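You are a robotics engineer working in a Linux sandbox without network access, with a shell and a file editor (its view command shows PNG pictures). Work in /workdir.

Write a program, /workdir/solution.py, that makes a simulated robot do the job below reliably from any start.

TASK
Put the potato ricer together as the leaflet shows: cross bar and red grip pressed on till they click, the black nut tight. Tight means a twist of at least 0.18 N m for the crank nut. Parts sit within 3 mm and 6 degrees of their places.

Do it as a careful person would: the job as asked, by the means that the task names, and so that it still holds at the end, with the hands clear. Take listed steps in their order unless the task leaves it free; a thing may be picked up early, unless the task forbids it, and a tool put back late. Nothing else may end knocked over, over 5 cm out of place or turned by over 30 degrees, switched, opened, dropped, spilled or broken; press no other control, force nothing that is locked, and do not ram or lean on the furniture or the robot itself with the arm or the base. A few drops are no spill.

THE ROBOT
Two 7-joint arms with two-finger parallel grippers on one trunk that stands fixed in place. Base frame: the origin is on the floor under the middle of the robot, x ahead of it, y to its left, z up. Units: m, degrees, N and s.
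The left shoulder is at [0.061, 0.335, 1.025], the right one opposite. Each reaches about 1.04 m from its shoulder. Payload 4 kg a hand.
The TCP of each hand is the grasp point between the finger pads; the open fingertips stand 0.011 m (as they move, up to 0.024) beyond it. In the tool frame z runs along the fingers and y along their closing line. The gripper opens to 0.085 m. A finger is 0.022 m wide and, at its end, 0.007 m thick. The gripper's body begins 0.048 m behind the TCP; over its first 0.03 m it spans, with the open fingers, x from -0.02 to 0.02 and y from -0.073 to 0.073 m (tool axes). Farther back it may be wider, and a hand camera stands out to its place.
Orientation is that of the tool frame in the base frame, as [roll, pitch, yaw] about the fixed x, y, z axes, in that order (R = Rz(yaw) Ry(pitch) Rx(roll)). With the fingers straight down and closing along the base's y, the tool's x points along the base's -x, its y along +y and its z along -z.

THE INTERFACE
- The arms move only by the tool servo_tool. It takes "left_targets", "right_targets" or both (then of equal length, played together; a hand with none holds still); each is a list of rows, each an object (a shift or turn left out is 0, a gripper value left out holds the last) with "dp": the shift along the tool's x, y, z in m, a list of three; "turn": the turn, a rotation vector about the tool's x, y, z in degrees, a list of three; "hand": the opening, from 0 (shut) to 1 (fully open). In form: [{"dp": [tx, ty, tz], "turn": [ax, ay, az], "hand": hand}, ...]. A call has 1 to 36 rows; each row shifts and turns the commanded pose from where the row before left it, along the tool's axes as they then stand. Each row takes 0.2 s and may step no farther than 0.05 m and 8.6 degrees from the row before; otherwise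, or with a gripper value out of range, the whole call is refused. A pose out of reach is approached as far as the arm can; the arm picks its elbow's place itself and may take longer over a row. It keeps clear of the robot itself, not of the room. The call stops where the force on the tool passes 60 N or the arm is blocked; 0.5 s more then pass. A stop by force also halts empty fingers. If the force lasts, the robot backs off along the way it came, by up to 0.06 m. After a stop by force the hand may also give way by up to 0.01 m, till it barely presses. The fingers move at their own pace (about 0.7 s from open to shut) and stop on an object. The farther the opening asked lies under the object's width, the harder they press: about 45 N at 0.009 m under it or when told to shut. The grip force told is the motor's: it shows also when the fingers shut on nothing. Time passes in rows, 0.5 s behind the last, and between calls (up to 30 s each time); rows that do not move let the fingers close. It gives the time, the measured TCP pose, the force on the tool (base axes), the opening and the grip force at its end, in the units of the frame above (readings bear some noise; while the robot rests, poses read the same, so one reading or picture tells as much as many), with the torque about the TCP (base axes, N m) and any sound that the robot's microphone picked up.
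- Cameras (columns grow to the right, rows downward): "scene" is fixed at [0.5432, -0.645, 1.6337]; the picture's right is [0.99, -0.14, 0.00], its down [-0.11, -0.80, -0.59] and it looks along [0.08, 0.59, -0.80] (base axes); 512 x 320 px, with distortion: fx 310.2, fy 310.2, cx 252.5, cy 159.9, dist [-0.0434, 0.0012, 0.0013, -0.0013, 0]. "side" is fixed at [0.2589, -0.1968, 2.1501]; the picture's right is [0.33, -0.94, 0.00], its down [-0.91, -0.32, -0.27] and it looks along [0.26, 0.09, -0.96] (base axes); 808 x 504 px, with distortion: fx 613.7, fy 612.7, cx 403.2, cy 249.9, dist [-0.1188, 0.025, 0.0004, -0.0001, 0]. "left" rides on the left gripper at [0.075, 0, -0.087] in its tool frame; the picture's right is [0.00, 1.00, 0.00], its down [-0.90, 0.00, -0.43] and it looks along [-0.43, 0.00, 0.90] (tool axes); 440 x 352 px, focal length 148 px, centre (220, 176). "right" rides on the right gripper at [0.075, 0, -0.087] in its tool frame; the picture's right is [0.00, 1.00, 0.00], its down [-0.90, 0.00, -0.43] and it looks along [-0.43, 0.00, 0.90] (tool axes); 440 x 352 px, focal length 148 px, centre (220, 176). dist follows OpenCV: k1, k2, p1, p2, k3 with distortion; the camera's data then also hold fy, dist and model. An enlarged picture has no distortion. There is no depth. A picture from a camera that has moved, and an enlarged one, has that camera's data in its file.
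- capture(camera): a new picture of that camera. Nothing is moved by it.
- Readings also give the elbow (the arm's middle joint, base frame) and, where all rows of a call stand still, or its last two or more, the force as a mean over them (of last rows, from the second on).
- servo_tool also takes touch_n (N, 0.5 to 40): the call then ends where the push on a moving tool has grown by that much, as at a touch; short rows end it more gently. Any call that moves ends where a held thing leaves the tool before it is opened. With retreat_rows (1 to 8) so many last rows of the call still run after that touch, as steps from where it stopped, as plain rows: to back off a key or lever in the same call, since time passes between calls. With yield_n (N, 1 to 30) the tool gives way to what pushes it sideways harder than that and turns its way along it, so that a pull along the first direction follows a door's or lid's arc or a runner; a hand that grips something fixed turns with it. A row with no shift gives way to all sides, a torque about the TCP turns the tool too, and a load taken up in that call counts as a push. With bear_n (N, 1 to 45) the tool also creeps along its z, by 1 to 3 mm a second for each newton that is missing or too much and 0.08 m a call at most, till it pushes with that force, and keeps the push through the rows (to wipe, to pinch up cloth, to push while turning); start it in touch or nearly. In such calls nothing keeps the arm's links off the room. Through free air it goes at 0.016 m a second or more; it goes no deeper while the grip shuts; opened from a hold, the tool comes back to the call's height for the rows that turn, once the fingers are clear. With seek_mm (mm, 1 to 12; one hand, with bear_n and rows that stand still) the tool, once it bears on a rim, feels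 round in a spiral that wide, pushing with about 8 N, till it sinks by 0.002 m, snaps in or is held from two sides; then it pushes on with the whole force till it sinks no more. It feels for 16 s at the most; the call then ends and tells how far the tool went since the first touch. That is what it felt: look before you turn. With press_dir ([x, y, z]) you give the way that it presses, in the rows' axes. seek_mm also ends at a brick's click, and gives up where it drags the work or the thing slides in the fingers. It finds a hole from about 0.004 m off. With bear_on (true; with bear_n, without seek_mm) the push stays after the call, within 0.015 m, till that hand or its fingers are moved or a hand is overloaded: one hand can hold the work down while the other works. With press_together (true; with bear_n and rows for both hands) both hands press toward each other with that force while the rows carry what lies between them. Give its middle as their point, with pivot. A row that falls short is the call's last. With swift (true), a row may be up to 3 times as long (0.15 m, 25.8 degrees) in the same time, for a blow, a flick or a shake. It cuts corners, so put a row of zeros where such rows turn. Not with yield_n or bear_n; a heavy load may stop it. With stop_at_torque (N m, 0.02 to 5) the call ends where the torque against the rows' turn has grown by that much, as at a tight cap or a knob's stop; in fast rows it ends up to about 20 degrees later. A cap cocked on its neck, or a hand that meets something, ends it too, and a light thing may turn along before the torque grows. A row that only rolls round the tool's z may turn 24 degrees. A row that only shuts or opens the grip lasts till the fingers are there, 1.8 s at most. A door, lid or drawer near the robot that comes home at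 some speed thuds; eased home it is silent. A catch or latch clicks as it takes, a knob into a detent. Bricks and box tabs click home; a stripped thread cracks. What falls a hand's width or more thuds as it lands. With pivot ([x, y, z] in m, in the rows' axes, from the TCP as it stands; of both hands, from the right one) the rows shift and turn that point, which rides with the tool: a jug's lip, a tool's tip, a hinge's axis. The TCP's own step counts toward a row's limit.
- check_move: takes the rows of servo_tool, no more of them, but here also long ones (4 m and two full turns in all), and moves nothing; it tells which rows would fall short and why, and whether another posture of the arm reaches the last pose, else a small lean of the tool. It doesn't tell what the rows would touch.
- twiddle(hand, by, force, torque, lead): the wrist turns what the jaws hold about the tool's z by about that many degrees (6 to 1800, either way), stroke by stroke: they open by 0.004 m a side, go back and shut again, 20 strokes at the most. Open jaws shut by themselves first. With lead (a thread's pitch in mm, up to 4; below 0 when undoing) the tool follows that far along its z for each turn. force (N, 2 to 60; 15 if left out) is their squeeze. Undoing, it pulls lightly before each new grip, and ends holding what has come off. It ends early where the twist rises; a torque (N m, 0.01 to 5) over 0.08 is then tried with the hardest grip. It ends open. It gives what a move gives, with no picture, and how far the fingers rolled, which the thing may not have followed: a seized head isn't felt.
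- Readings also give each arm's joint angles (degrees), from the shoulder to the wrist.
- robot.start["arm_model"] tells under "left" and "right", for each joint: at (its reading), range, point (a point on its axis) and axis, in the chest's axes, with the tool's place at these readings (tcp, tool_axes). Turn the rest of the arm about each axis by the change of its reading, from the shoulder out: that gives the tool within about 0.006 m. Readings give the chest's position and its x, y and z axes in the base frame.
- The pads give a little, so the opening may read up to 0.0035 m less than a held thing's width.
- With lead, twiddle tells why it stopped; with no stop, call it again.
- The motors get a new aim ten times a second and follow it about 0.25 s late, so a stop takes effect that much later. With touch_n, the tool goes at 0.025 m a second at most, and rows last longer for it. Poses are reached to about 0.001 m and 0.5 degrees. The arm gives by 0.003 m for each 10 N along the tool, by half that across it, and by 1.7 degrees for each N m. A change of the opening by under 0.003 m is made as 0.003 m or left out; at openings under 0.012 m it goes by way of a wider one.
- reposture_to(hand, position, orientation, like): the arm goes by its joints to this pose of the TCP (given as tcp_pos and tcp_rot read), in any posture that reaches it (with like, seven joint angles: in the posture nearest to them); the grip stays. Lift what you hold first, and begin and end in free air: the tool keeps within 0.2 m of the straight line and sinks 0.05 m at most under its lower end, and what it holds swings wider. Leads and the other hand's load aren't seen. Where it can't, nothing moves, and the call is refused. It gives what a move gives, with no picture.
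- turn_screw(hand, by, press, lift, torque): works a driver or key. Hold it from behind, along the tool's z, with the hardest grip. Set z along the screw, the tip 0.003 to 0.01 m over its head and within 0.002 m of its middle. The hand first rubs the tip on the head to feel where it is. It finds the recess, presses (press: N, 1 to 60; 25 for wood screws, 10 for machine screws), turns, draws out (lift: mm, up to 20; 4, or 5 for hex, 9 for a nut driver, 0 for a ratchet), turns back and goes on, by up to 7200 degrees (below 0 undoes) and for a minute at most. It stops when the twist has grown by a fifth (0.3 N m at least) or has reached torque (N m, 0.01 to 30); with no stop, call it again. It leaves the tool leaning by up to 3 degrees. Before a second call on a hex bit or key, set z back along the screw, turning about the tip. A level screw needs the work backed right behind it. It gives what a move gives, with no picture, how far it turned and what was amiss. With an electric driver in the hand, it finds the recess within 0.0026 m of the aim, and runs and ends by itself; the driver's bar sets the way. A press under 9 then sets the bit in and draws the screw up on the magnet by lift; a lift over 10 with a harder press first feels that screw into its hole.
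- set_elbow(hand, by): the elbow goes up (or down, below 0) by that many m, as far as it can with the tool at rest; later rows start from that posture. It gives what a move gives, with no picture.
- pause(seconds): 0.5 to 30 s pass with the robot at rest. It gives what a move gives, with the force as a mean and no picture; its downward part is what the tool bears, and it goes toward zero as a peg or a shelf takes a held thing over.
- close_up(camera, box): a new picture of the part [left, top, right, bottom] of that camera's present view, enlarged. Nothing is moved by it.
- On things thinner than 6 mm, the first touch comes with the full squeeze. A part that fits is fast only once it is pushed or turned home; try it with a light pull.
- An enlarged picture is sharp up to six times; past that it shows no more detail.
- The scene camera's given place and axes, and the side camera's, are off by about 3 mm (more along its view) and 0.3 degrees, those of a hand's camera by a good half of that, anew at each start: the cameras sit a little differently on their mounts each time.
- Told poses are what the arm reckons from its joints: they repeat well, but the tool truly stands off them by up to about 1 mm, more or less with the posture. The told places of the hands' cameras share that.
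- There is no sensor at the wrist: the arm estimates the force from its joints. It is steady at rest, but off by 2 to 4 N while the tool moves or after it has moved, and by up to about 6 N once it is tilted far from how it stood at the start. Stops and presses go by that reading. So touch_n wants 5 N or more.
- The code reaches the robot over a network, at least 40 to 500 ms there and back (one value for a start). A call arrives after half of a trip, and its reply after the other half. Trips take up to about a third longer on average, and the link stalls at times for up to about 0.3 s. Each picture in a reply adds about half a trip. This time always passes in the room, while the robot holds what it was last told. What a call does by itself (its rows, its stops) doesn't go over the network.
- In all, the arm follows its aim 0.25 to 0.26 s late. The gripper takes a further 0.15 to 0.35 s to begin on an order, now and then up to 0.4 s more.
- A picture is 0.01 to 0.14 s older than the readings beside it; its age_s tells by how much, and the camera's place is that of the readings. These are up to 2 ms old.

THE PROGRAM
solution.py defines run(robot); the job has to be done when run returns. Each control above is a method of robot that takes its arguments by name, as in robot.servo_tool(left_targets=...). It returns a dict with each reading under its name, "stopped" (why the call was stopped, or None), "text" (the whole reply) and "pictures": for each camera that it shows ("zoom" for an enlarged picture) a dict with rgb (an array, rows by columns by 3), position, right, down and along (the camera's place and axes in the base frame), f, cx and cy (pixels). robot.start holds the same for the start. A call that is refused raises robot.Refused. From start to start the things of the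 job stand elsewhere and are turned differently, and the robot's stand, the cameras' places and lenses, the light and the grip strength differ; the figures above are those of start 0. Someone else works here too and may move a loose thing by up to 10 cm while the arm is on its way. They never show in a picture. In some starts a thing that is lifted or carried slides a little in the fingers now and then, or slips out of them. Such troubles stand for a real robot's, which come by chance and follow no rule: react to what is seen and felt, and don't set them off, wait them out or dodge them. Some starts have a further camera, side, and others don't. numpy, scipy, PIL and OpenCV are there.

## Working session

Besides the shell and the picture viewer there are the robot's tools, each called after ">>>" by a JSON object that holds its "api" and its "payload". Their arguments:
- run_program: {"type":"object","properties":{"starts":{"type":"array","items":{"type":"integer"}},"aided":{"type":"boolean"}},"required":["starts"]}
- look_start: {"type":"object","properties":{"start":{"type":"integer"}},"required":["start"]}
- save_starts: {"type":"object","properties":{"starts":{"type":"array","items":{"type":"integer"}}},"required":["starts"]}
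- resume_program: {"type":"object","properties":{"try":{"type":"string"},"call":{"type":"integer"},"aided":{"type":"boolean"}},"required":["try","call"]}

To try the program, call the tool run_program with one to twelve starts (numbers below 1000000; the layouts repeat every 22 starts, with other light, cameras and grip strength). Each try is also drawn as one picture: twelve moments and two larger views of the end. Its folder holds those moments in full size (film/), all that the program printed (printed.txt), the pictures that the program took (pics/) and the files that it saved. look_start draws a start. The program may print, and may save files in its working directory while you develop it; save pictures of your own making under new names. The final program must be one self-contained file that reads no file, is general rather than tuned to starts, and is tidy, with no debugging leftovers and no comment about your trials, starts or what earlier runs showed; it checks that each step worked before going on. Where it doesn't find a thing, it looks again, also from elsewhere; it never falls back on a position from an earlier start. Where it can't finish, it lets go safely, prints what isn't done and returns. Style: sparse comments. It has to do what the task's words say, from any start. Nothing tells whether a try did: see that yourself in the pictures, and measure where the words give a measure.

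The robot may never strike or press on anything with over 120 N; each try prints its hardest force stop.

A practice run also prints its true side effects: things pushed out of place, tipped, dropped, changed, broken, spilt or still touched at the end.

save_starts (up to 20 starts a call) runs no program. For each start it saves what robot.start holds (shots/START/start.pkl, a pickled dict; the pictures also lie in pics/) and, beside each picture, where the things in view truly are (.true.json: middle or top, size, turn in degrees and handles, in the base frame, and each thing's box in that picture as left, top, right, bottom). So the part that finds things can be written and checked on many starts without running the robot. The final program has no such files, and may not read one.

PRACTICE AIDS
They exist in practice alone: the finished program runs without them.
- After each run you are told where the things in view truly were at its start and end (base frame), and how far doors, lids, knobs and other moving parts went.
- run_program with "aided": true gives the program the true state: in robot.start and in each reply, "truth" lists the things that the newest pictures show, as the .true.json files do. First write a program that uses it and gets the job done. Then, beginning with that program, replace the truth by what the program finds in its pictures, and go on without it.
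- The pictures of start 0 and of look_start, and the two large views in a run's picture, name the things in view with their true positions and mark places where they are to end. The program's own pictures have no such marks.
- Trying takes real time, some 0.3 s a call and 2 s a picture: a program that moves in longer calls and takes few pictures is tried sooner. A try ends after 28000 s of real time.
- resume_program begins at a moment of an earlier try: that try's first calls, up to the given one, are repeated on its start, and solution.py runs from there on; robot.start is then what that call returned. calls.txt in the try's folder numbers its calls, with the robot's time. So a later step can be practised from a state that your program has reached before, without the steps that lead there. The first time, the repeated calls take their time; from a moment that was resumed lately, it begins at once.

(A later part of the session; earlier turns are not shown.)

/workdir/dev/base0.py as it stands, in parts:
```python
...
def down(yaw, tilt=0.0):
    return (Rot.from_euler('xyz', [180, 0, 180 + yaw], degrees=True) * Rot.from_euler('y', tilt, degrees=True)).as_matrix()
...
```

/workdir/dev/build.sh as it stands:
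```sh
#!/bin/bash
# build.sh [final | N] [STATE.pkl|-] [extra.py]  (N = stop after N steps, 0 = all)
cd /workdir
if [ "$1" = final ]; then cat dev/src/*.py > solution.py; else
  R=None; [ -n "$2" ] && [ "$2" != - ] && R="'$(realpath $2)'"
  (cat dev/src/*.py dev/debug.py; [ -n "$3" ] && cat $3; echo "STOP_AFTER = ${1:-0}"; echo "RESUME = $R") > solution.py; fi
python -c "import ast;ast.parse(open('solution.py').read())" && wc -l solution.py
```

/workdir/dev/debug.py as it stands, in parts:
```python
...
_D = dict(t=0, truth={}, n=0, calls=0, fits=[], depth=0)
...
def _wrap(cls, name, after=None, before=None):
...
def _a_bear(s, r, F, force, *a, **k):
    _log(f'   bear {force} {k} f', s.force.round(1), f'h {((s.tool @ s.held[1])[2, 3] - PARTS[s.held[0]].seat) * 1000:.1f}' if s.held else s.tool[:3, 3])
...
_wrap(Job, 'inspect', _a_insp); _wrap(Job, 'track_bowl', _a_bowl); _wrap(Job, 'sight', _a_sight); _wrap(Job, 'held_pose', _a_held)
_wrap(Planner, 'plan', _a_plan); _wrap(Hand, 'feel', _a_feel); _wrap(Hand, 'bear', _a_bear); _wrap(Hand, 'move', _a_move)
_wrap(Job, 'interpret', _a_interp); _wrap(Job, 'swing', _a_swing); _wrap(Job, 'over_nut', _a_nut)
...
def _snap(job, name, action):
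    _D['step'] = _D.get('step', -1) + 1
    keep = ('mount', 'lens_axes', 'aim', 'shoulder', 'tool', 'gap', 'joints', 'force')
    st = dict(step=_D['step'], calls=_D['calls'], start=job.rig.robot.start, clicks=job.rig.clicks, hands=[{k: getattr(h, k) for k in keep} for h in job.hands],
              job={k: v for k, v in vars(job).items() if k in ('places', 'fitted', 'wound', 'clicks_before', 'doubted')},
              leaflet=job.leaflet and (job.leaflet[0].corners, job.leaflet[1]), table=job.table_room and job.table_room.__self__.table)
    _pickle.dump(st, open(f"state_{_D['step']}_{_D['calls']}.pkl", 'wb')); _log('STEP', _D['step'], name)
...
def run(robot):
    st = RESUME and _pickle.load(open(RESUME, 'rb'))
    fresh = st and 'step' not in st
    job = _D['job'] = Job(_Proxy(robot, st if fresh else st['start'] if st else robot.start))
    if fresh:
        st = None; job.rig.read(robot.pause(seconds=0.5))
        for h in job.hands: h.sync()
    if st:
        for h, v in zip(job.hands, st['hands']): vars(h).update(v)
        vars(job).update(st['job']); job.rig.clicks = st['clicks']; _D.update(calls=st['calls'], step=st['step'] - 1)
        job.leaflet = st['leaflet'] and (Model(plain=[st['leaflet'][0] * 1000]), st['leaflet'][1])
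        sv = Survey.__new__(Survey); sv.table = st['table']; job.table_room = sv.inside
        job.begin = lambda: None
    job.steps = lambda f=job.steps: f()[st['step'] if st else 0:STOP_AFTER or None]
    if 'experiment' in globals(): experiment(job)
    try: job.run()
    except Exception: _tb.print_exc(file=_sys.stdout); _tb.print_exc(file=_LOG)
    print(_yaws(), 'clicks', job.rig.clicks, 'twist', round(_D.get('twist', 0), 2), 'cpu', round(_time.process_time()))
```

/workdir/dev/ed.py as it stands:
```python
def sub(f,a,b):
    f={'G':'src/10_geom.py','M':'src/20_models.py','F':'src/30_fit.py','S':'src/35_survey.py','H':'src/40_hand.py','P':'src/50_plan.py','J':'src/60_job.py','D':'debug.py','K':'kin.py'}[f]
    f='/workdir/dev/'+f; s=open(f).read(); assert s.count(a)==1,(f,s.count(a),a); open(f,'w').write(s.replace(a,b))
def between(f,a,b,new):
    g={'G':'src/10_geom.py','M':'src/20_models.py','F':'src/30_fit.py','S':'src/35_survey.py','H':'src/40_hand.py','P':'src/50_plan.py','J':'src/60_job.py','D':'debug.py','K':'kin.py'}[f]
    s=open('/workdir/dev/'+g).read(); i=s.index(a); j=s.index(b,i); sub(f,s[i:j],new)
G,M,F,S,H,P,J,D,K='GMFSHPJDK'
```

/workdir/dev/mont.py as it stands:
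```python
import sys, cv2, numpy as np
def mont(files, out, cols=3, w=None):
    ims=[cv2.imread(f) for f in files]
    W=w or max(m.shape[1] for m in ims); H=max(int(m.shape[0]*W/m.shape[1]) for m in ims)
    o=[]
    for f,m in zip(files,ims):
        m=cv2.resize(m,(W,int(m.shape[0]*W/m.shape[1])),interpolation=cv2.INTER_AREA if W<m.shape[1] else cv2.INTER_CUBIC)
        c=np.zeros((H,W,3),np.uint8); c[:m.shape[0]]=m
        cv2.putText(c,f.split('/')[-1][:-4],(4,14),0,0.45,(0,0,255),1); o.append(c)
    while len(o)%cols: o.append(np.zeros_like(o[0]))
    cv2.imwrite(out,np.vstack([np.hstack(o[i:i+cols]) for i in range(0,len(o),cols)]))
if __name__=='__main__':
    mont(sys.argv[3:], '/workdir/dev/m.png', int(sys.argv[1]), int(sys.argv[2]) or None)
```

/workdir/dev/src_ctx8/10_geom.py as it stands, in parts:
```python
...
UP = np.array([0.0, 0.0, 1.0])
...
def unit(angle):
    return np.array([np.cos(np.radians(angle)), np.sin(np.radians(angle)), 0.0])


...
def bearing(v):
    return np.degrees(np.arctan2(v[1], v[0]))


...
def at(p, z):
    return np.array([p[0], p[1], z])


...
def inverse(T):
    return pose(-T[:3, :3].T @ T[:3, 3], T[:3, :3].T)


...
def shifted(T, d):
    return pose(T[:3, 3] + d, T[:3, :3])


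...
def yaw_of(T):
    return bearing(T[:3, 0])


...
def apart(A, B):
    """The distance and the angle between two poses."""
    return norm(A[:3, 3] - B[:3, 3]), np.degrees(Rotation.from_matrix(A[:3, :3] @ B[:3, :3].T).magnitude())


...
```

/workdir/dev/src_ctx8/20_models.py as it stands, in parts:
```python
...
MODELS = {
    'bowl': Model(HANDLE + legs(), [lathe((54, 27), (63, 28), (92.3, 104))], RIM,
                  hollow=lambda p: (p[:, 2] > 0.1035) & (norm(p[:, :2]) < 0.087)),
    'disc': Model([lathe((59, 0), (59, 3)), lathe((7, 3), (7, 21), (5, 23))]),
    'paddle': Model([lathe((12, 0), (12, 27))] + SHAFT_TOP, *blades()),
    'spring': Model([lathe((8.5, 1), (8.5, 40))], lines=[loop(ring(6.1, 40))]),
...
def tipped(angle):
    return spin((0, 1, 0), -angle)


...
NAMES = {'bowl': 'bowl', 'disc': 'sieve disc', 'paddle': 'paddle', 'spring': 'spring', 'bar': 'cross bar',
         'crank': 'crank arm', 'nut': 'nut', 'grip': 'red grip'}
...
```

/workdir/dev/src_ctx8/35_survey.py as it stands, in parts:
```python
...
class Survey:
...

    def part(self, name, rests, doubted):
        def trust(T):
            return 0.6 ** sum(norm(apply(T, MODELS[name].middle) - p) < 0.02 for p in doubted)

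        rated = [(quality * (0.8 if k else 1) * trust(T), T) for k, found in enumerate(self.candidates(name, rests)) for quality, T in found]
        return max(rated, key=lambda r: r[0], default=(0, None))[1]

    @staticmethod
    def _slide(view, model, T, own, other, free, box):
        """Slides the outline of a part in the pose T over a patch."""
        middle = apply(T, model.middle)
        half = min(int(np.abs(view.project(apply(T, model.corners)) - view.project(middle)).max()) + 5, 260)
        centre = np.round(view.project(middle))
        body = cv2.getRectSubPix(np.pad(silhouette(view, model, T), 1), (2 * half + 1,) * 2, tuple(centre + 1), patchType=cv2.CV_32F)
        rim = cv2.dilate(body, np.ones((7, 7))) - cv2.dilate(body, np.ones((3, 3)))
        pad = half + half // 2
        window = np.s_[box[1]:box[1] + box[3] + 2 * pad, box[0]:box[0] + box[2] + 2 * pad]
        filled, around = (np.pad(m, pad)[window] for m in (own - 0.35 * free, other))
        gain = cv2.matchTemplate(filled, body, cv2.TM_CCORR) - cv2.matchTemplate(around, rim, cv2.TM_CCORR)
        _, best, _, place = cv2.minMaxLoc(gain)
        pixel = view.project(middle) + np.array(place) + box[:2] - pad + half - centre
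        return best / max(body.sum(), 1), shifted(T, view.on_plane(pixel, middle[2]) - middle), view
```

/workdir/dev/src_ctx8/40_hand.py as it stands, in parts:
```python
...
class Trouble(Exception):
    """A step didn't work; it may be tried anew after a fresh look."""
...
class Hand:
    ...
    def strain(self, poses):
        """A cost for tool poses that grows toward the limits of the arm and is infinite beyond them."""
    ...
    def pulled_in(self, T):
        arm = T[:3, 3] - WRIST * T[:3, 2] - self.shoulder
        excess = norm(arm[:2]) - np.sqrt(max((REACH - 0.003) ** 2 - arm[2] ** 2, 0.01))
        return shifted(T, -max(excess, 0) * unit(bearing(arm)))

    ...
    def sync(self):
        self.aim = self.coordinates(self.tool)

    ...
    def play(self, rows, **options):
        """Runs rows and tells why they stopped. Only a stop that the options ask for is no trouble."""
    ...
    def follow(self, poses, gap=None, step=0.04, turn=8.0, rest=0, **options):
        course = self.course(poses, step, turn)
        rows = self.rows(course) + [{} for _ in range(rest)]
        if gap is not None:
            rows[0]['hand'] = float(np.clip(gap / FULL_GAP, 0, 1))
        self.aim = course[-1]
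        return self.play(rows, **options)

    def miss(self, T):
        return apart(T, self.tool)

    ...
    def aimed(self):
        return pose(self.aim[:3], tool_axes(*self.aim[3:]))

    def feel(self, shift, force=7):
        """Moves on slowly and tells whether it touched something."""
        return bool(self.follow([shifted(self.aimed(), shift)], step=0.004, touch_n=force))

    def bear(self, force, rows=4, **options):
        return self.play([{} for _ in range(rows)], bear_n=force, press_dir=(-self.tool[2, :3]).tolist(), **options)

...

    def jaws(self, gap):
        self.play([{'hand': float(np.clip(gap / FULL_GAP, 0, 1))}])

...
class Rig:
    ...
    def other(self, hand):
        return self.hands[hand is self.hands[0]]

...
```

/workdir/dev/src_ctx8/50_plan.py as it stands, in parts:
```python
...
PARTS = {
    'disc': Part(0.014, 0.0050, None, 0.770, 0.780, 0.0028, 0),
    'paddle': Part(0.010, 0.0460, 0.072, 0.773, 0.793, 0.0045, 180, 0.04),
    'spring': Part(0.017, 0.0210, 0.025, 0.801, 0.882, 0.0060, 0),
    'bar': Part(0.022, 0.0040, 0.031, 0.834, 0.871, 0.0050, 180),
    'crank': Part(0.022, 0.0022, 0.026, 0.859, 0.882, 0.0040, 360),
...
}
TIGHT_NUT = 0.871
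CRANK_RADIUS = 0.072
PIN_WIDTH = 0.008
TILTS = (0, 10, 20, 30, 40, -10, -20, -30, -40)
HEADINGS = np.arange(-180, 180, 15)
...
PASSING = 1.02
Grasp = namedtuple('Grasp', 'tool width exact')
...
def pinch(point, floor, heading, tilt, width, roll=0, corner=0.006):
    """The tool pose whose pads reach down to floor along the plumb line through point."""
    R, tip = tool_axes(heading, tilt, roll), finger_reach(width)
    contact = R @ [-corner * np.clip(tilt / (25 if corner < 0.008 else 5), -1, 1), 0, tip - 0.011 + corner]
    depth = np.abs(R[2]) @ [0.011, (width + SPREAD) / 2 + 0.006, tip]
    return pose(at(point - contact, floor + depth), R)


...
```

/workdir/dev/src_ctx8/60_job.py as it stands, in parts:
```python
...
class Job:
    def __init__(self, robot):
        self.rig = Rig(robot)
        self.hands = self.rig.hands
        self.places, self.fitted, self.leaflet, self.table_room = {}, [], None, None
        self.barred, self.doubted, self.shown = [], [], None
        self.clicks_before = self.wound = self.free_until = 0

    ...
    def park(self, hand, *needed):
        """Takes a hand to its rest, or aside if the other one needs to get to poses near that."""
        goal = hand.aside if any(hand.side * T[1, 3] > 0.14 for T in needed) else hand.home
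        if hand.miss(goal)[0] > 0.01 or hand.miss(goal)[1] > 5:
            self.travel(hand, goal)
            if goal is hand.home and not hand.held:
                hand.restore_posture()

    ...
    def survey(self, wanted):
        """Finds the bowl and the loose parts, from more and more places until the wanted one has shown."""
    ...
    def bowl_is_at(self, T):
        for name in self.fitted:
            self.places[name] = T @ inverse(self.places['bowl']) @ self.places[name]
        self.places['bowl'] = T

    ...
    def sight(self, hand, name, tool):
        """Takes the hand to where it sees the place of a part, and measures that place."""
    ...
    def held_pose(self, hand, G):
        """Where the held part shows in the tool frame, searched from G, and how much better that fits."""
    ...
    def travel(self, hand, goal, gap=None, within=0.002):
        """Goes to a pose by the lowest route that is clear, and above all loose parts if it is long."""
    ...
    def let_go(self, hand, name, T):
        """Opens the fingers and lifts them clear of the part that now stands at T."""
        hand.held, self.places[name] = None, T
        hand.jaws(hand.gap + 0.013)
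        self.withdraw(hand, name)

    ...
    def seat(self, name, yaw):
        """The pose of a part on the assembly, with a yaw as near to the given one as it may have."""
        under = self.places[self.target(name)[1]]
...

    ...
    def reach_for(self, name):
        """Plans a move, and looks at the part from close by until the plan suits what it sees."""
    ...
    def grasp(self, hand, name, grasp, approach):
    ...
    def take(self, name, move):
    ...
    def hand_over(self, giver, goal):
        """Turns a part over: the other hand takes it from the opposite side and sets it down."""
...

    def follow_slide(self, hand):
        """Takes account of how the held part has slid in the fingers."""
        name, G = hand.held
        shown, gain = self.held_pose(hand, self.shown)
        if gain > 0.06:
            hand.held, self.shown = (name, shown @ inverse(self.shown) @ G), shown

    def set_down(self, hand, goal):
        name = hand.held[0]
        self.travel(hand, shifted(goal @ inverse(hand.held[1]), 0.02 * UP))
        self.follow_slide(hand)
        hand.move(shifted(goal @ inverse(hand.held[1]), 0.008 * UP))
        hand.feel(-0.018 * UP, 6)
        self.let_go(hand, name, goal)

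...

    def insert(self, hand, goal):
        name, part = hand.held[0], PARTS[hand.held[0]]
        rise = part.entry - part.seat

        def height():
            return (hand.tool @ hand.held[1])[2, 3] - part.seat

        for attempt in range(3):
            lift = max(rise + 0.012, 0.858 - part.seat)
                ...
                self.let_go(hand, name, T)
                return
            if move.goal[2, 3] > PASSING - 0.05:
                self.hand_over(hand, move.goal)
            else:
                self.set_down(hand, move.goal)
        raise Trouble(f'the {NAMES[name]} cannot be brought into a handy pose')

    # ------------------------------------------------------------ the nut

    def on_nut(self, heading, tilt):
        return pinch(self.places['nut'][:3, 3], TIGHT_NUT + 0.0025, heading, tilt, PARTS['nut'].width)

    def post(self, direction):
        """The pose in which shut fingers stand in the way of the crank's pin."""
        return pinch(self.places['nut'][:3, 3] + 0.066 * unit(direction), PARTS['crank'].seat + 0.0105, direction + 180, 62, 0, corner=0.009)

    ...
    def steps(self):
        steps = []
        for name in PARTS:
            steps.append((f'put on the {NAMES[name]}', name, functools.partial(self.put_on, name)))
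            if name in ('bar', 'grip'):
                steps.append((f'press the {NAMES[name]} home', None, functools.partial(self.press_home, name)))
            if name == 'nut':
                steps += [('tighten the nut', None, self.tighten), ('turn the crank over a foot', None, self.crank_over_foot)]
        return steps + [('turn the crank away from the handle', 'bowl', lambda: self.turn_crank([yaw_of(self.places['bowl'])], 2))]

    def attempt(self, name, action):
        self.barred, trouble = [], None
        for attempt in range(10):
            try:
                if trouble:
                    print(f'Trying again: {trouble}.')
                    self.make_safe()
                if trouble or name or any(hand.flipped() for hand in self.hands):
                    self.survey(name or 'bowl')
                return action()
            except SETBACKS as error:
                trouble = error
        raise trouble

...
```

```bash
cd /workdir/dev; cat > e_tmp.py <<'E'
from ed import *
between(H, "    def bear(self, force, rows=4, **options):", "    def jaws(self, gap):", '''    def giving(self):
        """The way that the arm gives under a push from below. Pressing against that way puts no side load on a thing."""
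        return UP + 0.22 * unit(bearing(self.tool[:3, 3] - self.shoulder))

    def bear(self, force, rows=4):
        self.play([{} for _ in range(rows)], bear_n=force, press_dir=(-self.giving() @ self.tool[:3, :3]).tolist())

    def seek(self):
        self.play([{} for _ in range(4)], bear_n=10, seek_mm=3, press_dir=(-self.tool[2, :3]).tolist())

    def ease(self, free):
        """Rises until the push on the tool is back at its reading in free air."""
        for _ in range(3):
            push = self.force[2] - free[2]
            if push < 5:
                break
            self.follow([shifted(self.aimed(), self.giving() * push * 0.00025)])
        self.sync()

''')
sub(P, "TIGHT_NUT = 0.871\n", """# The parts that click, with the spacing of the places at which they are tried if they catch.
CLICKING = {'bar': 0.0013, 'grip': 0.0021}
TIGHT_NUT = 0.871
""")
sub(J, "self.barred, self.doubted, self.shown = [], [], None", "self.barred, self.doubted, self.shown, self.last_hold = [], [], None, None")
between(J, "    def follow_slide(self, hand):", "    def set_down(self, hand, goal):", '''    def follow_slide(self, hand):
        """Takes account of how the held part has slid in the fingers."""
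        for _ in range(3):
            (name, G), (shown, gain) = hand.held, self.held_pose(hand, self.shown)
            if gain < 0.06:
                return
            hand.held, self.shown = (name, shown @ inverse(self.shown) @ G), shown

''')
between(J, "    def insert(self, hand, goal):", "    # ------------------------------------------------------------ the nut", '''    @staticmethod
    def over_seat(hand):
        return (hand.tool @ hand.held[1])[2, 3] - PARTS[hand.held[0]].seat

    def probe(self, hand, tool):
        """Lifts a caught part a little and lowers it at places around, so that it is neither dragged nor tipped."""
        name = hand.held[0]
        for angle in (0, 180, 60, 240, 120, 300):
            height = self.over_seat(hand)
            if height < PARTS[name].slack:
                return
            aside = shifted(tool, (height + 0.003) * UP + CLICKING[name] * unit(angle))
            hand.move(shifted(hand.aimed(), 0.003 * UP), aside, within=0.0005)
            hand.feel(-(height + 0.008) * UP)

    def seek(self, hand, free):
        """Lets a caught part feel its way down."""
        slack = PARTS[hand.held[0]].slack
        for _ in range(4):
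            before = self.over_seat(hand)
            if before < slack:
                return
            hand.seek()
            hand.ease(free)
            if self.over_seat(hand) > slack:
                hand.feel(-(self.over_seat(hand) + 0.005) * UP, 9)
            if self.over_seat(hand) > before - 0.0015:
                return

    def insert(self, hand, goal):
        """Brings the held part down to its seat; gives its pose there and the force reading in free air."""
        (name, G), part = hand.held, PARTS[hand.held[0]]
        rise = part.entry - part.seat
        lift = max(rise + 0.012, 0.858 - part.seat)
        for attempt in range(3):
            self.sight(hand, name, hand.pulled_in(shifted(goal @ inverse(hand.held[1]), (lift + part.sag) * UP)))
            goal = self.seat(name, yaw_of(goal))
            self.follow_slide(hand)
            if apart(hand.held[1], G)[1] > 12:
                raise Trouble(f'the {NAMES[name]} has tipped in the fingers')
            tool = goal @ inverse(hand.held[1])
            hand.move(shifted(tool, lift * UP), shifted(tool, (rise + 0.004) * UP), within=0.0005)
            free = hand.force
            hand.feel(-(rise + 0.010) * UP)
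            if name in CLICKING:
                self.probe(hand, tool)
            if name not in CLICKING or name == 'bar' and attempt:
                self.seek(hand, free)
            if self.over_seat(hand) < part.slack:
                self.follow_slide(hand)
            if -0.005 < self.over_seat(hand) < part.slack:
                drag = at((hand.tool - tool)[:3, 3], 0)
                self.bowl_is_at(shifted(self.places['bowl'], drag))
                return shifted(goal, drag), free
            hand.move(shifted(hand.aimed(), (lift - self.over_seat(hand)) * UP), within=0.004)
        raise Trouble(f'the {NAMES[name]} does not go on')

    def fit_on(self, hand, goal):
        name, self.clicks_before, self.last_hold = hand.held[0], self.rig.clicks, (hand, hand.held[1])
        T, free = self.insert(hand, goal)
        hand.bear(18 if name in CLICKING else 8)
        hand.ease(free)
        self.fitted.append(name)
        self.let_go(hand, name, T)

    def fit_anew(self, name):
        """Takes the topmost part off again, which lets the shaft stand up straight, and puts it back."""
        (hand, G), part = self.last_hold, PARTS[name]
        self.park(self.rig.other(hand))
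        self.sight(hand, name, hand.pulled_in(shifted(self.places[name] @ inverse(G), 0.06 * UP)))
        T = self.places[name] = self.seat(name, yaw_of(self.places[name]))
        self.grasp(hand, name, Grasp(T @ inverse(G), part.width, True), 0.05 * UP)
        self.fitted.remove(name)
        hand.move(shifted(hand.aimed(), (part.entry - part.seat + 0.012) * UP), within=0.004)
        self.fit_on(hand, T)

    def clicked(self):
        return self.rig.clicks > self.clicks_before

    def press_home(self, name):
        """Presses on the top of the bar's hub or of the grip with the fingertips until it clicks."""
        gap, height = 0.015 if name == 'bar' else 0.0, MODELS[name].corners[:, 2].max()

        def on_top(heading, tilt):
            return pinch(self.places[name][:3, 3], self.places[name][2, 3] + height, heading, tilt, gap, corner=0.009)

        _, hand, heading, tilt = min(((h.strain(shifted(on_top(a, t), 0.03 * UP)) + (t / 12) ** 2 + sum(h.miss(on_top(a, t)) * np.array([10, 0.02])), h, a, t)
                                      for h in self.hands for a in HEADINGS for t in TILTS), key=lambda o: o[0])
        self.park(self.rig.other(hand))
        if hand.miss(on_top(heading, tilt))[0] > 0.1:
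            self.sight(hand, name, shifted(on_top(heading, tilt), 0.045 * UP))
            self.places[name] = self.seat(name, yaw_of(self.places[name]))
        tool = on_top(heading, tilt)
        self.travel(hand, shifted(tool, 0.033 * UP), gap)
        hand.move(shifted(tool, 0.006 * UP), within=0.0007)
        free = hand.force
        there = hand.feel(-0.014 * UP)
        for force in (22, 32, 40, 45):
            if there and not self.clicked():
                hand.bear(force, 6)
        with contextlib.suppress(Trouble):  # lifting off may be reported as the loss of a held thing
            if there and not self.clicked():
                hand.feel(-0.003 * hand.giving(), 9)
            hand.ease(free)
            hand.move(shifted(tool, 0.02 * UP), within=0.004)
        hand.move(shifted(tool, 0.033 * UP), within=0.004)
        if not there and name == 'grip':
            self.fitted.remove(name)
        if not self.clicked():
            raise Trouble(f"the {NAMES[name]} {'does not click' if there else 'is not in its place'}")

    def advance(self, name):
        """Takes a loose part onto the assembly, or to a pose from which that is easier."""
        move, final = self.reach_for(name)
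        self.take(name, move)
        if final:
            self.fit_on(move.hand, move.goal)
        elif move.goal[2, 3] > PASSING - 0.05:
            self.hand_over(move.hand, move.goal)
        else:
            self.set_down(move.hand, move.goal)

    def put_on(self, name):
        if name == 'bar' and name in self.fitted and not self.clicked():
            self.fit_anew(name)
        for _ in range(5):
            if name not in self.fitted:
                self.advance(name)
        if name not in self.fitted:
            raise Trouble(f'the {NAMES[name]} cannot be brought into a handy pose')
        if name in CLICKING and not self.clicked():
            self.press_home(name)

''')
sub(J, """            if name in ('bar', 'grip'):
                steps.append((f'press the {NAMES[name]} home', None, functools.partial(self.press_home, name)))
""", "")
sub(J, "steps.append((f'put on the {NAMES[name]}', name,", "steps.append((f\"{'press' if name in CLICKING else 'put'} on the {NAMES[name]}\", name,")
sub(J, "self.survey(name or 'bowl')", "self.survey('bowl' if name in (None, *self.fitted) else name)")
sub(D, "_wrap(Hand, 'bear', _a_bear);", "_wrap(Hand, 'bear', _a_bear); _wrap(Hand, 'seek', lambda s, r, F: _a_bear(s, r, F, 'seek'));")
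sub(D, "st = dict(step=_D['step'],", "st = dict(merged=True, step=_D['step'],")
sub(D, "    fresh = st and 'step' not in st\n", "    fresh = st and 'step' not in st\n    if st and not fresh and 'merged' not in st: st['step'] -= (st['step'] >= 4) + (st['step'] >= 10)\n")
E
python e_tmp.py && cd .. && grep -n "def apart" -A6 dev/src/10_geom.py; dev/build.sh 0 runs/051_start200/state_9_338.pkl
```

```text
90:def apart(A, B):
91-    """The distance and the angle between two poses."""
92-    return norm(A[:3, 3] - B[:3, 3]), np.degrees(Rotation.from_matrix(A[:3, :3] @ B[:3, :3].T).magnitude())
93-
94-
95-def tool_axes(heading, tilt=0.0, roll=0.0):
96-    """Fingers down with the camera toward heading; a positive tilt swings the fingers that way."""
2133 solution.py
```

>>> {"api": "resume_program", "payload": {"try": "051_start200", "call": 338, "aided": true}}

```text
start 200: the program ran to its end; ended at 591 s after 98 calls; force stops 0; side effects: none; picture: runs/053_start200/film.png
truly, at the start (base frame, m): ricer bowl middle [0.644, -0.028, 0.792], turned -95.0 degrees; sieve disc middle [0.572, -0.27, 0.751], turned -80.0 degrees; pressing paddle middle [0.761, -0.343, 0.794], turned 1.0 degrees; coil spring middle [0.521, -0.392, 0.76], turned -176.0 degrees; crank arm middle [0.752, 0.244, 0.754], turned 89.0 degrees; cross bar middle [0.815, 0.063, 0.752], turned 104.0 degrees; crank nut middle [0.681, -0.525, 0.749], turned 154.0 degrees; crank grip middle [0.648, 0.179, 0.753], turned -172.0 degrees
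truly, at the end (base frame, m): ricer bowl middle [0.643, -0.028, 0.792], turned -95.0 degrees; sieve disc middle [0.647, -0.077, 0.781], turned -50.0 degrees; pressing paddle middle [0.646, -0.078, 0.827], turned 85.0 degrees; coil spring middle [0.646, -0.078, 0.822], turned -27.0 degrees; crank arm middle [0.644, -0.112, 0.872], turned -95.0 degrees; cross bar middle [0.647, -0.078, 0.845], turned 85.0 degrees; crank nut middle [0.646, -0.079, 0.88], turned 164.0 degrees; crank grip middle [0.641, -0.148, 0.883], turned -90.0 degrees
[587] The potato ricer is put together.
[591] c-p 0 n-p 79 c-b 0 n [ 0.646 -0.079] 0.87 tilt 1 clicks 2 twist 0 cpu 11
```

```bash
cd /workdir; cut -c1-200 runs/053_start200/log.txt | tail -40
```

```text
[482|344]   ident left grip [(0.6), (0.6), (0.36), (0.35)] 0.60 seen 1.00 err [-1.  -2.1  1. ] yaw 0.9 tilt 83.0/85 z [0.738, 0.769]
[482|344] plan grip left cost 14.3 stage [0.645 0.178 0.765] [-36.  -0.   0.] -> [0.601 0.32  0.752] [-45.  -0.   0.] slide [0. 0.]
[488|347]   ident left grip [(0.52), (0.52), (0.32), (0.32)] 0.52 seen 1.00 err [-1.7 -1.2  1. ] yaw -0.1 tilt 83.0/85 z [0.738, 0.769]
[488|348]   inspect grip 0.49 seen 1.00 err [-1.7 -1.3  1. ] yaw -0.3 tilt 83.0/85 z [0.738, 0.769]
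[496|353]   held grip 0.41 gain 0.19 gap 0.0391 d [ 0.2 -0.1  0.8] rot -3.6 | nominal err [-1.6 -1.2  1. ] yaw -3.3 tilt 83.0/85 z [0.738, 0.769]
[498|356]   held grip 0.42 gain 0.01 gap 0.0391 d [-0.2 -0.4  0.9] rot -3.7 | nominal err [-0.9 -1.8 -0. ] yaw -4.4 tilt 82.8/85 z [0.759, 0.79]
[501|358]    feel True f [-0.2  1.1 -0.3] h -113.6
[503|360] plan grip left cost 7.0 stage [0.628 0.32  0.769] [  0. -20.   0.] -> [0.6  0.32 0.74] [30. 63.  0.] slide [0. 0.]
[505|363]   ident left grip [(0.46), (0.46), (0.36), (0.36)] 0.46 seen 1.00 err [-0.3 -1.9  1. ] yaw -73.6 tilt 83.0/85 z [0.734, 0.772]
[505|364]   inspect grip 0.41 seen 1.00 err [-0.3 -1.8  1. ] yaw -72.6 tilt 83.0/85 z [0.734, 0.772]
[513|369]   held grip 0.54 gain 0.25 gap 0.0273 d [0.1 0.2 0.5] rot -3.2 | nominal err [-0.3 -0.5  1. ] yaw -72.6 tilt 83.0/85 z [0.734, 0.772]
[518|372]   held grip 0.64 gain -0.00 gap 0.0273 d [-0.1  0.3  0.4] rot -3.2 | nominal err [-0.8 -1.7 -0.8] yaw -15.0 tilt 0.3/3 z [0.759, 0.8]
[520|374]    feel True f [-0.9  2.1 -2.2] h -125.3
[523|376] plan grip left cost 0.1 FINAL [0.599 0.32  0.781] [ 0. 10.  0.] -> [ 0.577 -0.073  0.865] [-45.  10.   0.] slide [0. 0.]
[525|379]   ident left grip [(0.69), (0.68), (0.29), (0.23)] 0.68 seen 1.00 err [ 0.1 -1.5  0.3] yaw -15.0 tilt 0.0/0 z [0.74, 0.779]
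[525|380]   inspect grip 0.67 seen 1.00 err [ 0.1 -1.6  0.3] yaw -15.0 tilt 0.0/0 z [0.74, 0.779]
[533|386]   held grip 0.52 gain 0.01 gap 0.0273 d [-0.4  0.2  0.6] rot -0.1 | nominal err [ 0.1 -1.3 -0.7] yaw -15.0 tilt 0.0/1 z [0.74, 0.779]
[538|389]   bowl moved 0.6 score 0.43 err [-2.3 -0. ] yaw -0.5 tilt 0.0/0 z [0.74, 0.844]
[538|389]   crank 0.49 0.42 ends [(0.49), (0.18), (0.16), (0.14)] err [-0.2 -0.6  1. ] yaw 1.4 tilt 0.0/1 z [0.858, 0.887]
[538|390]   sight crank 0.44 seen 0.53 d [ 0.5 -2.8] err [ 0.4 -2.3  1. ] yaw -0.5 tilt 0.0/1 z [0.858, 0.887]
[538|391]   held grip 0.48 gain 0.01 gap 0.0273 d [0.2 0.3 0.4] rot 0.8 | nominal err [-1.  -0.5 -0.5] yaw -14.8 tilt 0.1/1 z [0.898, 0.938]
[541|393]    aligned [ 0.29 -0.23  0.3 ] 0.21deg
[543|394]    feel True f [ 0.5  0.3 -0.4] h -0.2
[543|395]   held grip 0.46 gain 0.00 gap 0.0273 d [-0.7  0.3  0.9] rot -0.7 | nominal err [-1.3 -0.9  0.1] yaw -15.2 tilt 0.1/1 z [0.865, 0.904]
[545|396]    bear 18 {} f [-3.5  1.9 17. ] h -1.0
[553|404]    aligned [ 0.09 -0.19  0.55] 0.26deg
[555|405]    feel True f [ 0.3 -0.3  0.9] [ 0.5803 -0.0781  0.929 ]
[556|406]    * heard: snap
[556|406]    bear 22 {} f [-2.3  0.4 19.4] [ 0.5782 -0.0779  0.9271]
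[561|412] STEP 9 bowl
[564|417] truth {'arm': ([0.613, -0.075, 0.872], 175.0, 1)}
[564|417] survey 4 {'bowl': ([0.645, -0.079], -95, 0)}
[571|421]   bowl moved 1.3 score 0.51 err [-1.5 -0.4] yaw -0.3 tilt 0.0/0 z [0.74, 0.844]
[571|422]   crank 0.49 0.25 ends [(0.49), (0.16), (0.16), (0.16)] err [-0.1 -0.7  1. ] yaw -0.3 tilt 0.0/1 z [0.857, 0.887]
[571|422]   nut right 0.37 err [-0.8 -0.7  0. ] yaw -45.9 tilt 0.0/1 z [0.87, 0.889] crank 174.7 err [-0.1 -0.7  1. ] yaw -0.3 tilt 0.0/1 z [0.857, 0.887]
[587|434]   bowl moved 0.2 score 0.52 err [-1.5 -0.6] yaw -0.2 tilt 0.0/0 z [0.74, 0.844]
[587|435]   crank 0.62 0.25 ends [(0.62), (0.18), (0.17), (0.16)] err [-1.  -3.4  1. ] yaw 1.0 tilt 0.0/1 z [0.857, 0.887]
[587|435]   nut right 0.33 err [-0.1 -0.6  0. ] yaw -136.0 tilt 0.0/1 z [0.87, 0.889] crank -94.0 err [-1.  -3.4  1. ] yaw 1.0 tilt 0.0/1 z [0.857, 0.887]
[587|435] !! The potato ricer is put together. [  2.   4.   6. 101.  -3.  54.   6.] [  3.  45. -42.  69.  29.  76. -19.]
[591|436] !! c-p 0 n-p 79 c-b 0 n [ 0.646 -0.079] 0.87 tilt 1 clicks 2 twist 0 cpu 11 [  2.   4.   6. 100.  -3.  54.   6.] [-45.   8. -46.  99.   7.  54.  -3.]
```

```bash
cd /workdir; python dev/mont.py 1 1500 $(ls runs/051_start200/dbg_*sight_grip.jpg | head -1) runs/053_start200/dbg_*sight_grip.jpg
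```

```text
(no output)
```

View /workdir/dev/m.png

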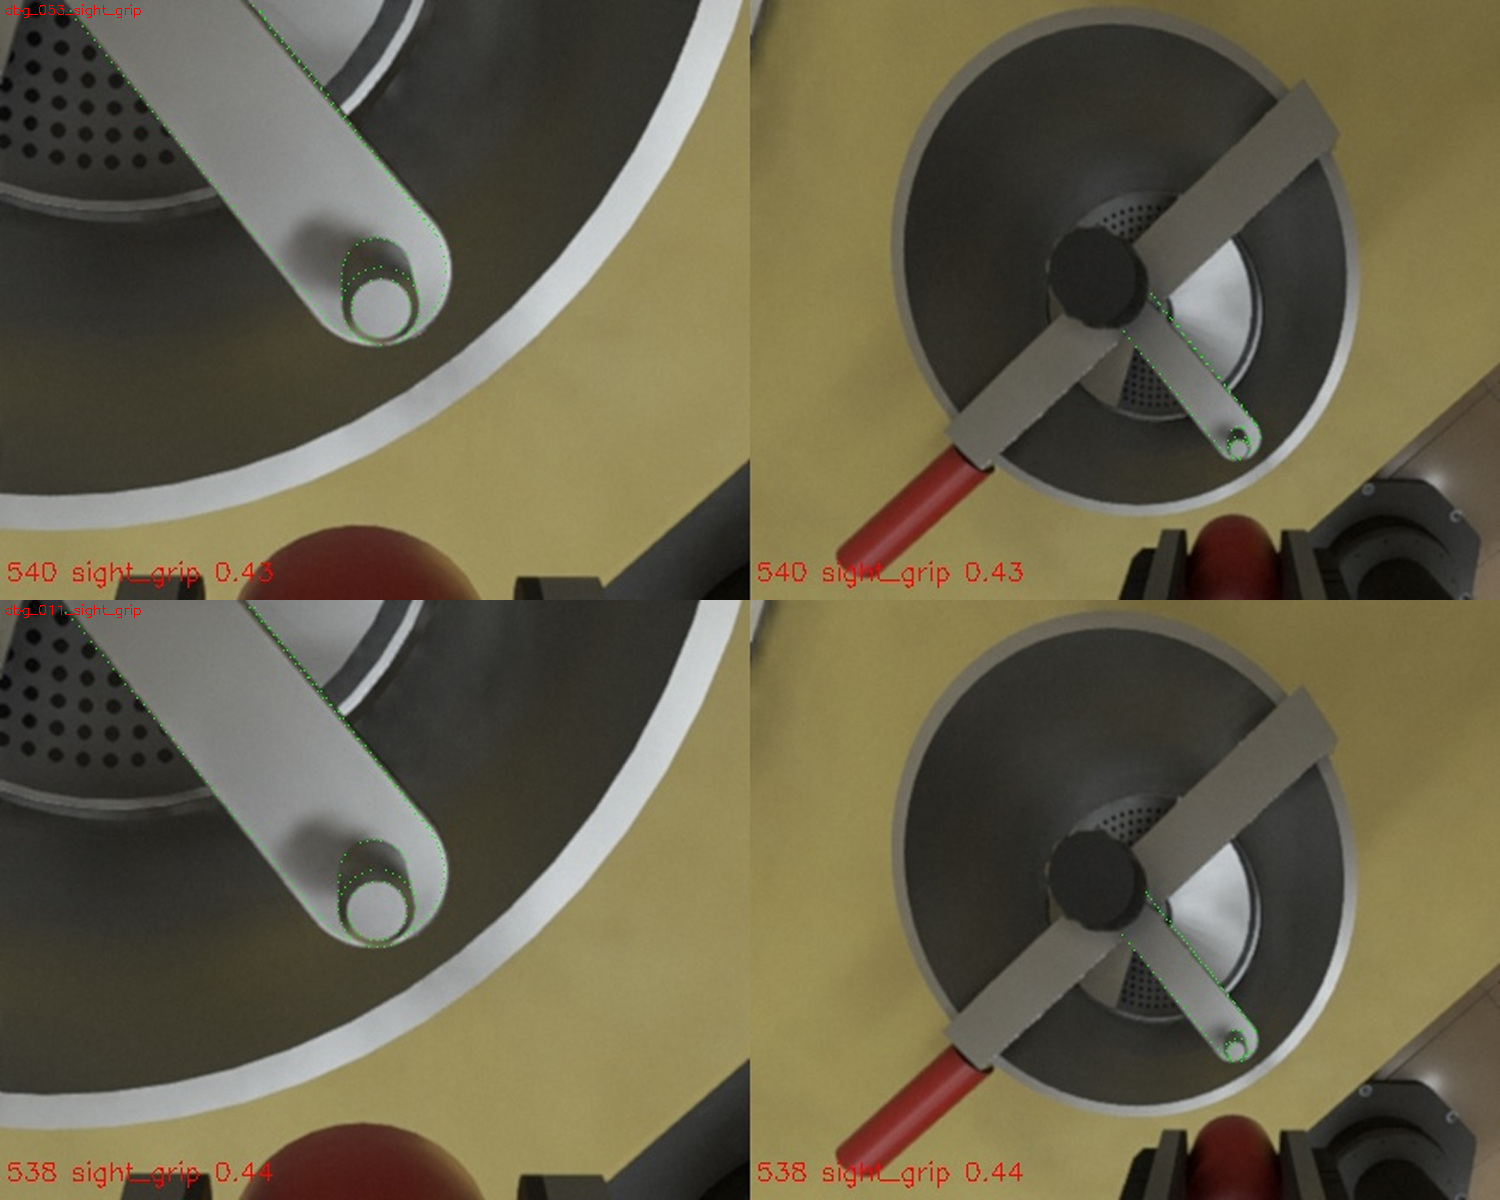

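```bash
cd /workdir; cat > dev/x9.py <<'E'
def experiment(job):
    seat, press, n = job.seat, job.press_home, [0]
    off = {'grip': (0.0020, -0.0018, 0), 'bar': (0.0016, 0.0010, 0)}
    def s(name, yaw):
        inside = _sys._getframe(1).f_code.co_name == 'insert'
        return shifted(seat(name, yaw), np.array(off.get(name, (0, 0, 0))) * inside)
    job.seat = s
    def p(name):
        n[0] += 1
        if name == 'bar' and n[0] == 1: raise Trouble('test: no click')
        press(name)
    job.press_home = p
E
dev/build.sh 9 runs/051_start200/state_9_338.pkl dev/x9.py
```

```text
2145 solution.py
```

>>> {"api": "resume_program", "payload": {"try": "051_start200", "call": 338, "aided": true}}

```text
start 200: the program ran to its end; ended at 595 s after 103 calls; force stops 0; side effects: none; picture: runs/054_start200/film.png
truly, at the start (base frame, m): ricer bowl middle [0.644, -0.028, 0.792], turned -95.0 degrees; sieve disc middle [0.572, -0.27, 0.751], turned -80.0 degrees; pressing paddle middle [0.761, -0.343, 0.794], turned 1.0 degrees; coil spring middle [0.521, -0.392, 0.76], turned -176.0 degrees; crank arm middle [0.752, 0.244, 0.754], turned 89.0 degrees; cross bar middle [0.815, 0.063, 0.752], turned 104.0 degrees; crank nut middle [0.681, -0.525, 0.749], turned 154.0 degrees; crank grip middle [0.648, 0.179, 0.753], turned -172.0 degrees
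truly, at the end (base frame, m): ricer bowl middle [0.643, -0.028, 0.792], turned -95.0 degrees; sieve disc middle [0.648, -0.078, 0.781], turned -50.0 degrees; pressing paddle middle [0.648, -0.078, 0.827], turned -5.0 degrees; coil spring middle [0.647, -0.078, 0.822], turned -117.0 degrees; crank arm middle [0.613, -0.076, 0.872], turned 175.0 degrees; cross bar middle [0.647, -0.078, 0.845], turned 85.0 degrees; crank nut middle [0.647, -0.078, 0.88], turned 74.0 degrees; crank grip middle [0.577, -0.072, 0.883], turned 150.0 degrees
[589] The potato ricer is put together.
[595] c-p 0 n-p 79 c-b -90 n [ 0.647 -0.078] 0.87 tilt 1 clicks 2 twist 0 cpu 11
```

```bash
cd /workdir; cut -c1-200 runs/054_start200/log.txt | tail -22; dev/build.sh 4 runs/051_start202/state_3_103.pkl dev/x9.py
```

```text
[543|394]   sight crank 0.44 seen 0.54 d [ 0.6 -2.8] err [ 0.  -2.3  1. ] yaw -0.5 tilt 0.0/1 z [0.858, 0.887]
[543|395]   held grip 0.49 gain 0.01 gap 0.0273 d [0.1 0.2 0.5] rot 0.6 | nominal err [-0.6 -0.9 -0.8] yaw 14.8 tilt 0.1/0 z [0.898, 0.937]
[548|399]    aligned [ 0.59 -0.57  0.4 ] 0.23deg
[550|400]    feel True f [ 0.7  1.7 -0.7] h 20.5
[552|402]    aligned [-0.11 -0.27  0.3 ] 0.23deg
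[553|403]    feel True f [ 0.6  1.  -0.3] h 20.2
[557|407]    aligned [-0.11  0.53  0.1 ] 0.23deg
[558|408]    feel True f [ 0.6  0.8 -0.7] h 20.4
[560|410]    aligned [-0.16  0.21  0.09] 0.31deg
[561|411]    feel True f [-0.3  0.9  0.6] h 20.2
[564|414]    aligned [ 0.24  0.05 -0.2 ] 0.31deg
[565|415]    feel True f [-0.7  1.6 -0.4] h 20.4
[569|419]    aligned [ 0.44  0.51 -1.1 ] 0.50deg
[571|420]    feel False f [-1.3  0.8  5.2] h -0.2
[571|421]   held grip 0.47 gain 0.05 gap 0.0273 d [-0.8  0.1  0.8] rot -2.4 | nominal err [-1.2 -0.6  0.1] yaw 15.2 tilt 0.2/2 z [0.864, 0.904]
[573|422]    bear 18 {} f [-2.7 -0.4 16. ] h -1.3
[580|430]    aligned [-0.38 -0.12  0.15] 0.31deg
[582|431]    feel True f [ 0.5  2.2 -1.6] [ 0.5806 -0.0783  0.9291]
[584|432]    * heard: snap
[584|432]    bear 22 {} f [-2.1  1.9 21.1] [ 0.5788 -0.0781  0.9274]
[589|438] !! The potato ricer is put together. [34. 46. -8. 54.  5. 71.  4.] [-47.   8. -49.  99.   7.  53.  -3.]
[595|441] !! c-p 0 n-p 79 c-b -90 n [ 0.647 -0.078] 0.87 tilt 1 clicks 2 twist 0 cpu 11 [  2.   4.   6. 101.  -3.  54.   6.] [-47.   8. -49.  99.   7.  53.  -3.]
2145 solution.py
```

>>> {"api": "resume_program", "payload": {"try": "051_start202", "call": 103, "aided": true}}

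```text
start 202: the program ran to its end; ended at 249 s after 97 calls; force stops 0; side effects: none; picture: runs/055_start202/film.png
truly, at the start (base frame, m): ricer bowl middle [0.661, 0.05, 0.792], turned -90.0 degrees; sieve disc middle [0.609, -0.247, 0.751], turned -95.0 degrees; pressing paddle middle [0.778, -0.377, 0.794], turned -75.0 degrees; coil spring middle [0.626, -0.343, 0.76], turned 74.0 degrees; crank arm middle [0.748, 0.346, 0.754], turned -145.0 degrees; cross bar middle [0.52, 0.219, 0.752], turned 82.0 degrees; crank nut middle [0.717, -0.162, 0.749], turned 158.0 degrees; crank grip middle [0.83, -0.005, 0.753], turned -102.0 degrees
truly, at the end (base frame, m): ricer bowl middle [0.662, 0.05, 0.792], turned -90.0 degrees; sieve disc middle [0.671, 0.0, 0.781], turned -81.0 degrees; pressing paddle middle [0.671, 0.0, 0.827], turned -29.0 degrees; coil spring middle [0.672, 0.0, 0.822], turned 103.0 degrees; crank arm middle [0.748, 0.346, 0.754], turned -145.0 degrees; cross bar middle [0.67, 0.0, 0.845], turned 90.0 degrees; crank nut middle [0.717, -0.162, 0.749], turned 158.0 degrees; crank grip middle [0.83, -0.005, 0.753], turned -102.0 degrees
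[180] Trying again: test: no click.
[243] The potato ricer is put together.
[249] c-p 64 n-p -173 c-b -55 n [ 0.717 -0.162] 0.74 tilt 0 clicks 1 twist 0 cpu 8
```

```bash
cd /workdir; cut -c1-200 runs/055_start202/log.txt | tail -42
```

```text
[0|103] STEP 3 bar
[135|109] truth {'arm': ([0.748, 0.346, 0.754], -145.0, 0), 'bar': ([0.52, 0.219, 0.752], 82.0, 0), 'nut': ([0.717, -0.162, 0.749], 158.0, 0), 'grip': ([0.83, -0.005, 0.753], -102.0, 85)}
[135|109] survey 4 {'bowl': ([0.67, -0.0], -90, 0), 'bar': ([0.521, 0.22], 82, 0), 'crank': ([0.778, 0.367], -146, 0), 'grip': ([0.832, -0.024], -87, 83), 'nut': ([0.72, -0.161], -1, 0)}
[135|110]   ident left bar [(0.63), (0.63)] 0.63 seen 1.00 err [1.1 1.2 0. ] yaw -0.3 tilt 0.0/0 z [0.74, 0.764]
[135|110] plan bar right cost 1.5 FINAL [0.521 0.218 0.77 ] [82. 20.  0.] -> [0.672 0.    0.834] [90. 20.  0.] slide [0. 0.]
[148|116]   ident right bar [(0.66), (0.66)] 0.66 seen 1.00 err [ 1. -0.  0.] yaw -0.5 tilt 0.0/0 z [0.74, 0.764]
[148|117]   inspect bar 0.68 seen 0.58 err [ 1.1 -0.1  0. ] yaw -0.5 tilt 0.0/0 z [0.74, 0.764]
[155|122]   held bar 0.59 gain 0.00 gap 0.022 d [ 0.3  0.  -0.7] rot -0.2 | nominal err [ 0.9 -0.1  0. ] yaw -0.5 tilt 0.0/0 z [0.74, 0.764]
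[160|125]   bowl moved 1.8 score 0.57 err [ 0.2 -1.9] yaw 0.4 tilt 0.0/0 z [0.74, 0.844]
[160|126]   sight paddle 0.26 seen 1.00 d [-0.3 -0.5] err [ 1.1 -0.8  0.5] yaw -178.4 tilt 0.0/0 z [0.773, 0.882]
[160|127]   held bar 0.52 gain 0.00 gap 0.022 d [ 0.3  0.2 -0.8] rot -0.9 | nominal err [ 1.2 -1.  -0.4] yaw -0.5 tilt 0.3/0 z [0.883, 0.908]
[165|131]    aligned [0.21 0.54 0.  ] 0.31deg
[168|132]    feel True f [-1.7 -1.2  0.3] h 11.0
[170|134]    aligned [-0.09  0.34 -0.  ] 0.19deg
[172|135]    feel False f [-2.9 -1.6  5. ] h -1.0
[172|136]   held bar 0.48 gain 0.01 gap 0.022 d [-0.1 -0.1 -0.1] rot -0.6 | nominal err [ 0.9 -0.9 -0. ] yaw -0.5 tilt 0.2/0 z [0.833, 0.857]
[174|137]    bear 18 {} f [-5.  -1.9 18. ] h -1.2
[180|143] !! Trying again: test: no click. [-24.   8.  16.  92.  -4.  58.   5.] [ 11.  57. -25.  45.   2.  72.  66.]
[187|150] truth {'arm': ([0.748, 0.346, 0.754], -145.0, 0), 'nut': ([0.717, -0.162, 0.749], 158.0, 0), 'grip': ([0.83, -0.005, 0.753], -102.0, 85)}
[187|150] survey 4 {'bowl': ([0.672, -0.002], -90, 0), 'crank': ([0.778, 0.366], -147, 0), 'grip': ([0.828, -0.023], -104, 83), 'nut': ([0.72, -0.161], 0, 0)}
[194|152]   bowl moved 1.3 score 0.50 err [ 0.1 -1.6] yaw 0.3 tilt 0.0/0 z [0.74, 0.844]
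[194|153]   sight paddle 0.29 seen 1.00 d [0.4 0.1] err [ 2.6 -0.6 -0.5] yaw -179.7 tilt 0.0/1 z [0.771, 0.884]
[204|161]   held bar 0.50 gain 0.05 gap 0.022 d [-0.7 -0.1  2.5] rot 1.3 | nominal err [ 0.9 -0.6  1. ] yaw -0.7 tilt 0.0/0 z [0.833, 0.857]
[207|164]   bowl moved 0.3 score 0.57 err [ 0.3 -1.9] yaw 0.3 tilt 0.0/0 z [0.74, 0.844]
[207|165]   sight paddle 0.25 seen 1.00 d [-0.4 -0.7] err [ 1.6 -0.9  0.5] yaw -179.7 tilt 0.0/0 z [0.773, 0.882]
[207|166]   held bar 0.44 gain 0.04 gap 0.022 d [ 0.2 -0.1  0.5] rot 0.6 | nominal err [ 0.9 -1.2  1.9] yaw -0.7 tilt 0.1/0 z [0.882, 0.906]
[212|170]    aligned [ 0.09  0.88 -0.2 ] 0.35deg
[215|171]    feel True f [-2.   1.  -2.3] h 11.8
[217|173]    aligned [-0.21 -0.22  0.39] 0.21deg
[218|174]    feel True f [-1.6  0.4 -0.2] h 15.0
[222|178]    aligned [-0.21 -0.62  0.09] 0.51deg
[224|179]    feel True f [-0.4 -1.4 -0.5] h 11.7
[227|183]    aligned [-0.56 -0.24  0.19] 0.30deg
[229|184]    feel True f [ 0.3 -0.6 -0.1] h 12.1
[232|188]    aligned [-0.46 -0.09 -0.7 ] 0.32deg
[234|189]    feel True f [-3.  -1.4 -0.3] h 1.5
[234|190]   held bar 0.50 gain -0.00 gap 0.022 d [-1.2 -0.2  3.2] rot 1.3 | nominal err [ 0.7 -0.8  1.5] yaw 0.4 tilt 0.1/0 z [0.834, 0.859]
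[236|191]    * heard: snap
[236|191]    bear 18 {} f [-4.5 -0.3 15.8] h 0.1
[243|197] !! The potato ricer is put together. [ -5.   4.  -1. 100.  -2.  54.   4.] [ 11.  56. -25.  47.   2.  71.  66.]
[249|200] !! c-p 64 n-p -173 c-b -55 n [ 0.717 -0.162] 0.74 tilt 0 clicks 1 twist 0 cpu 8 [ -5.   4.  -1. 100.  -2.  54.   4.] [ -6.   4.  -3. 100.  -1.  54.   4.]
```

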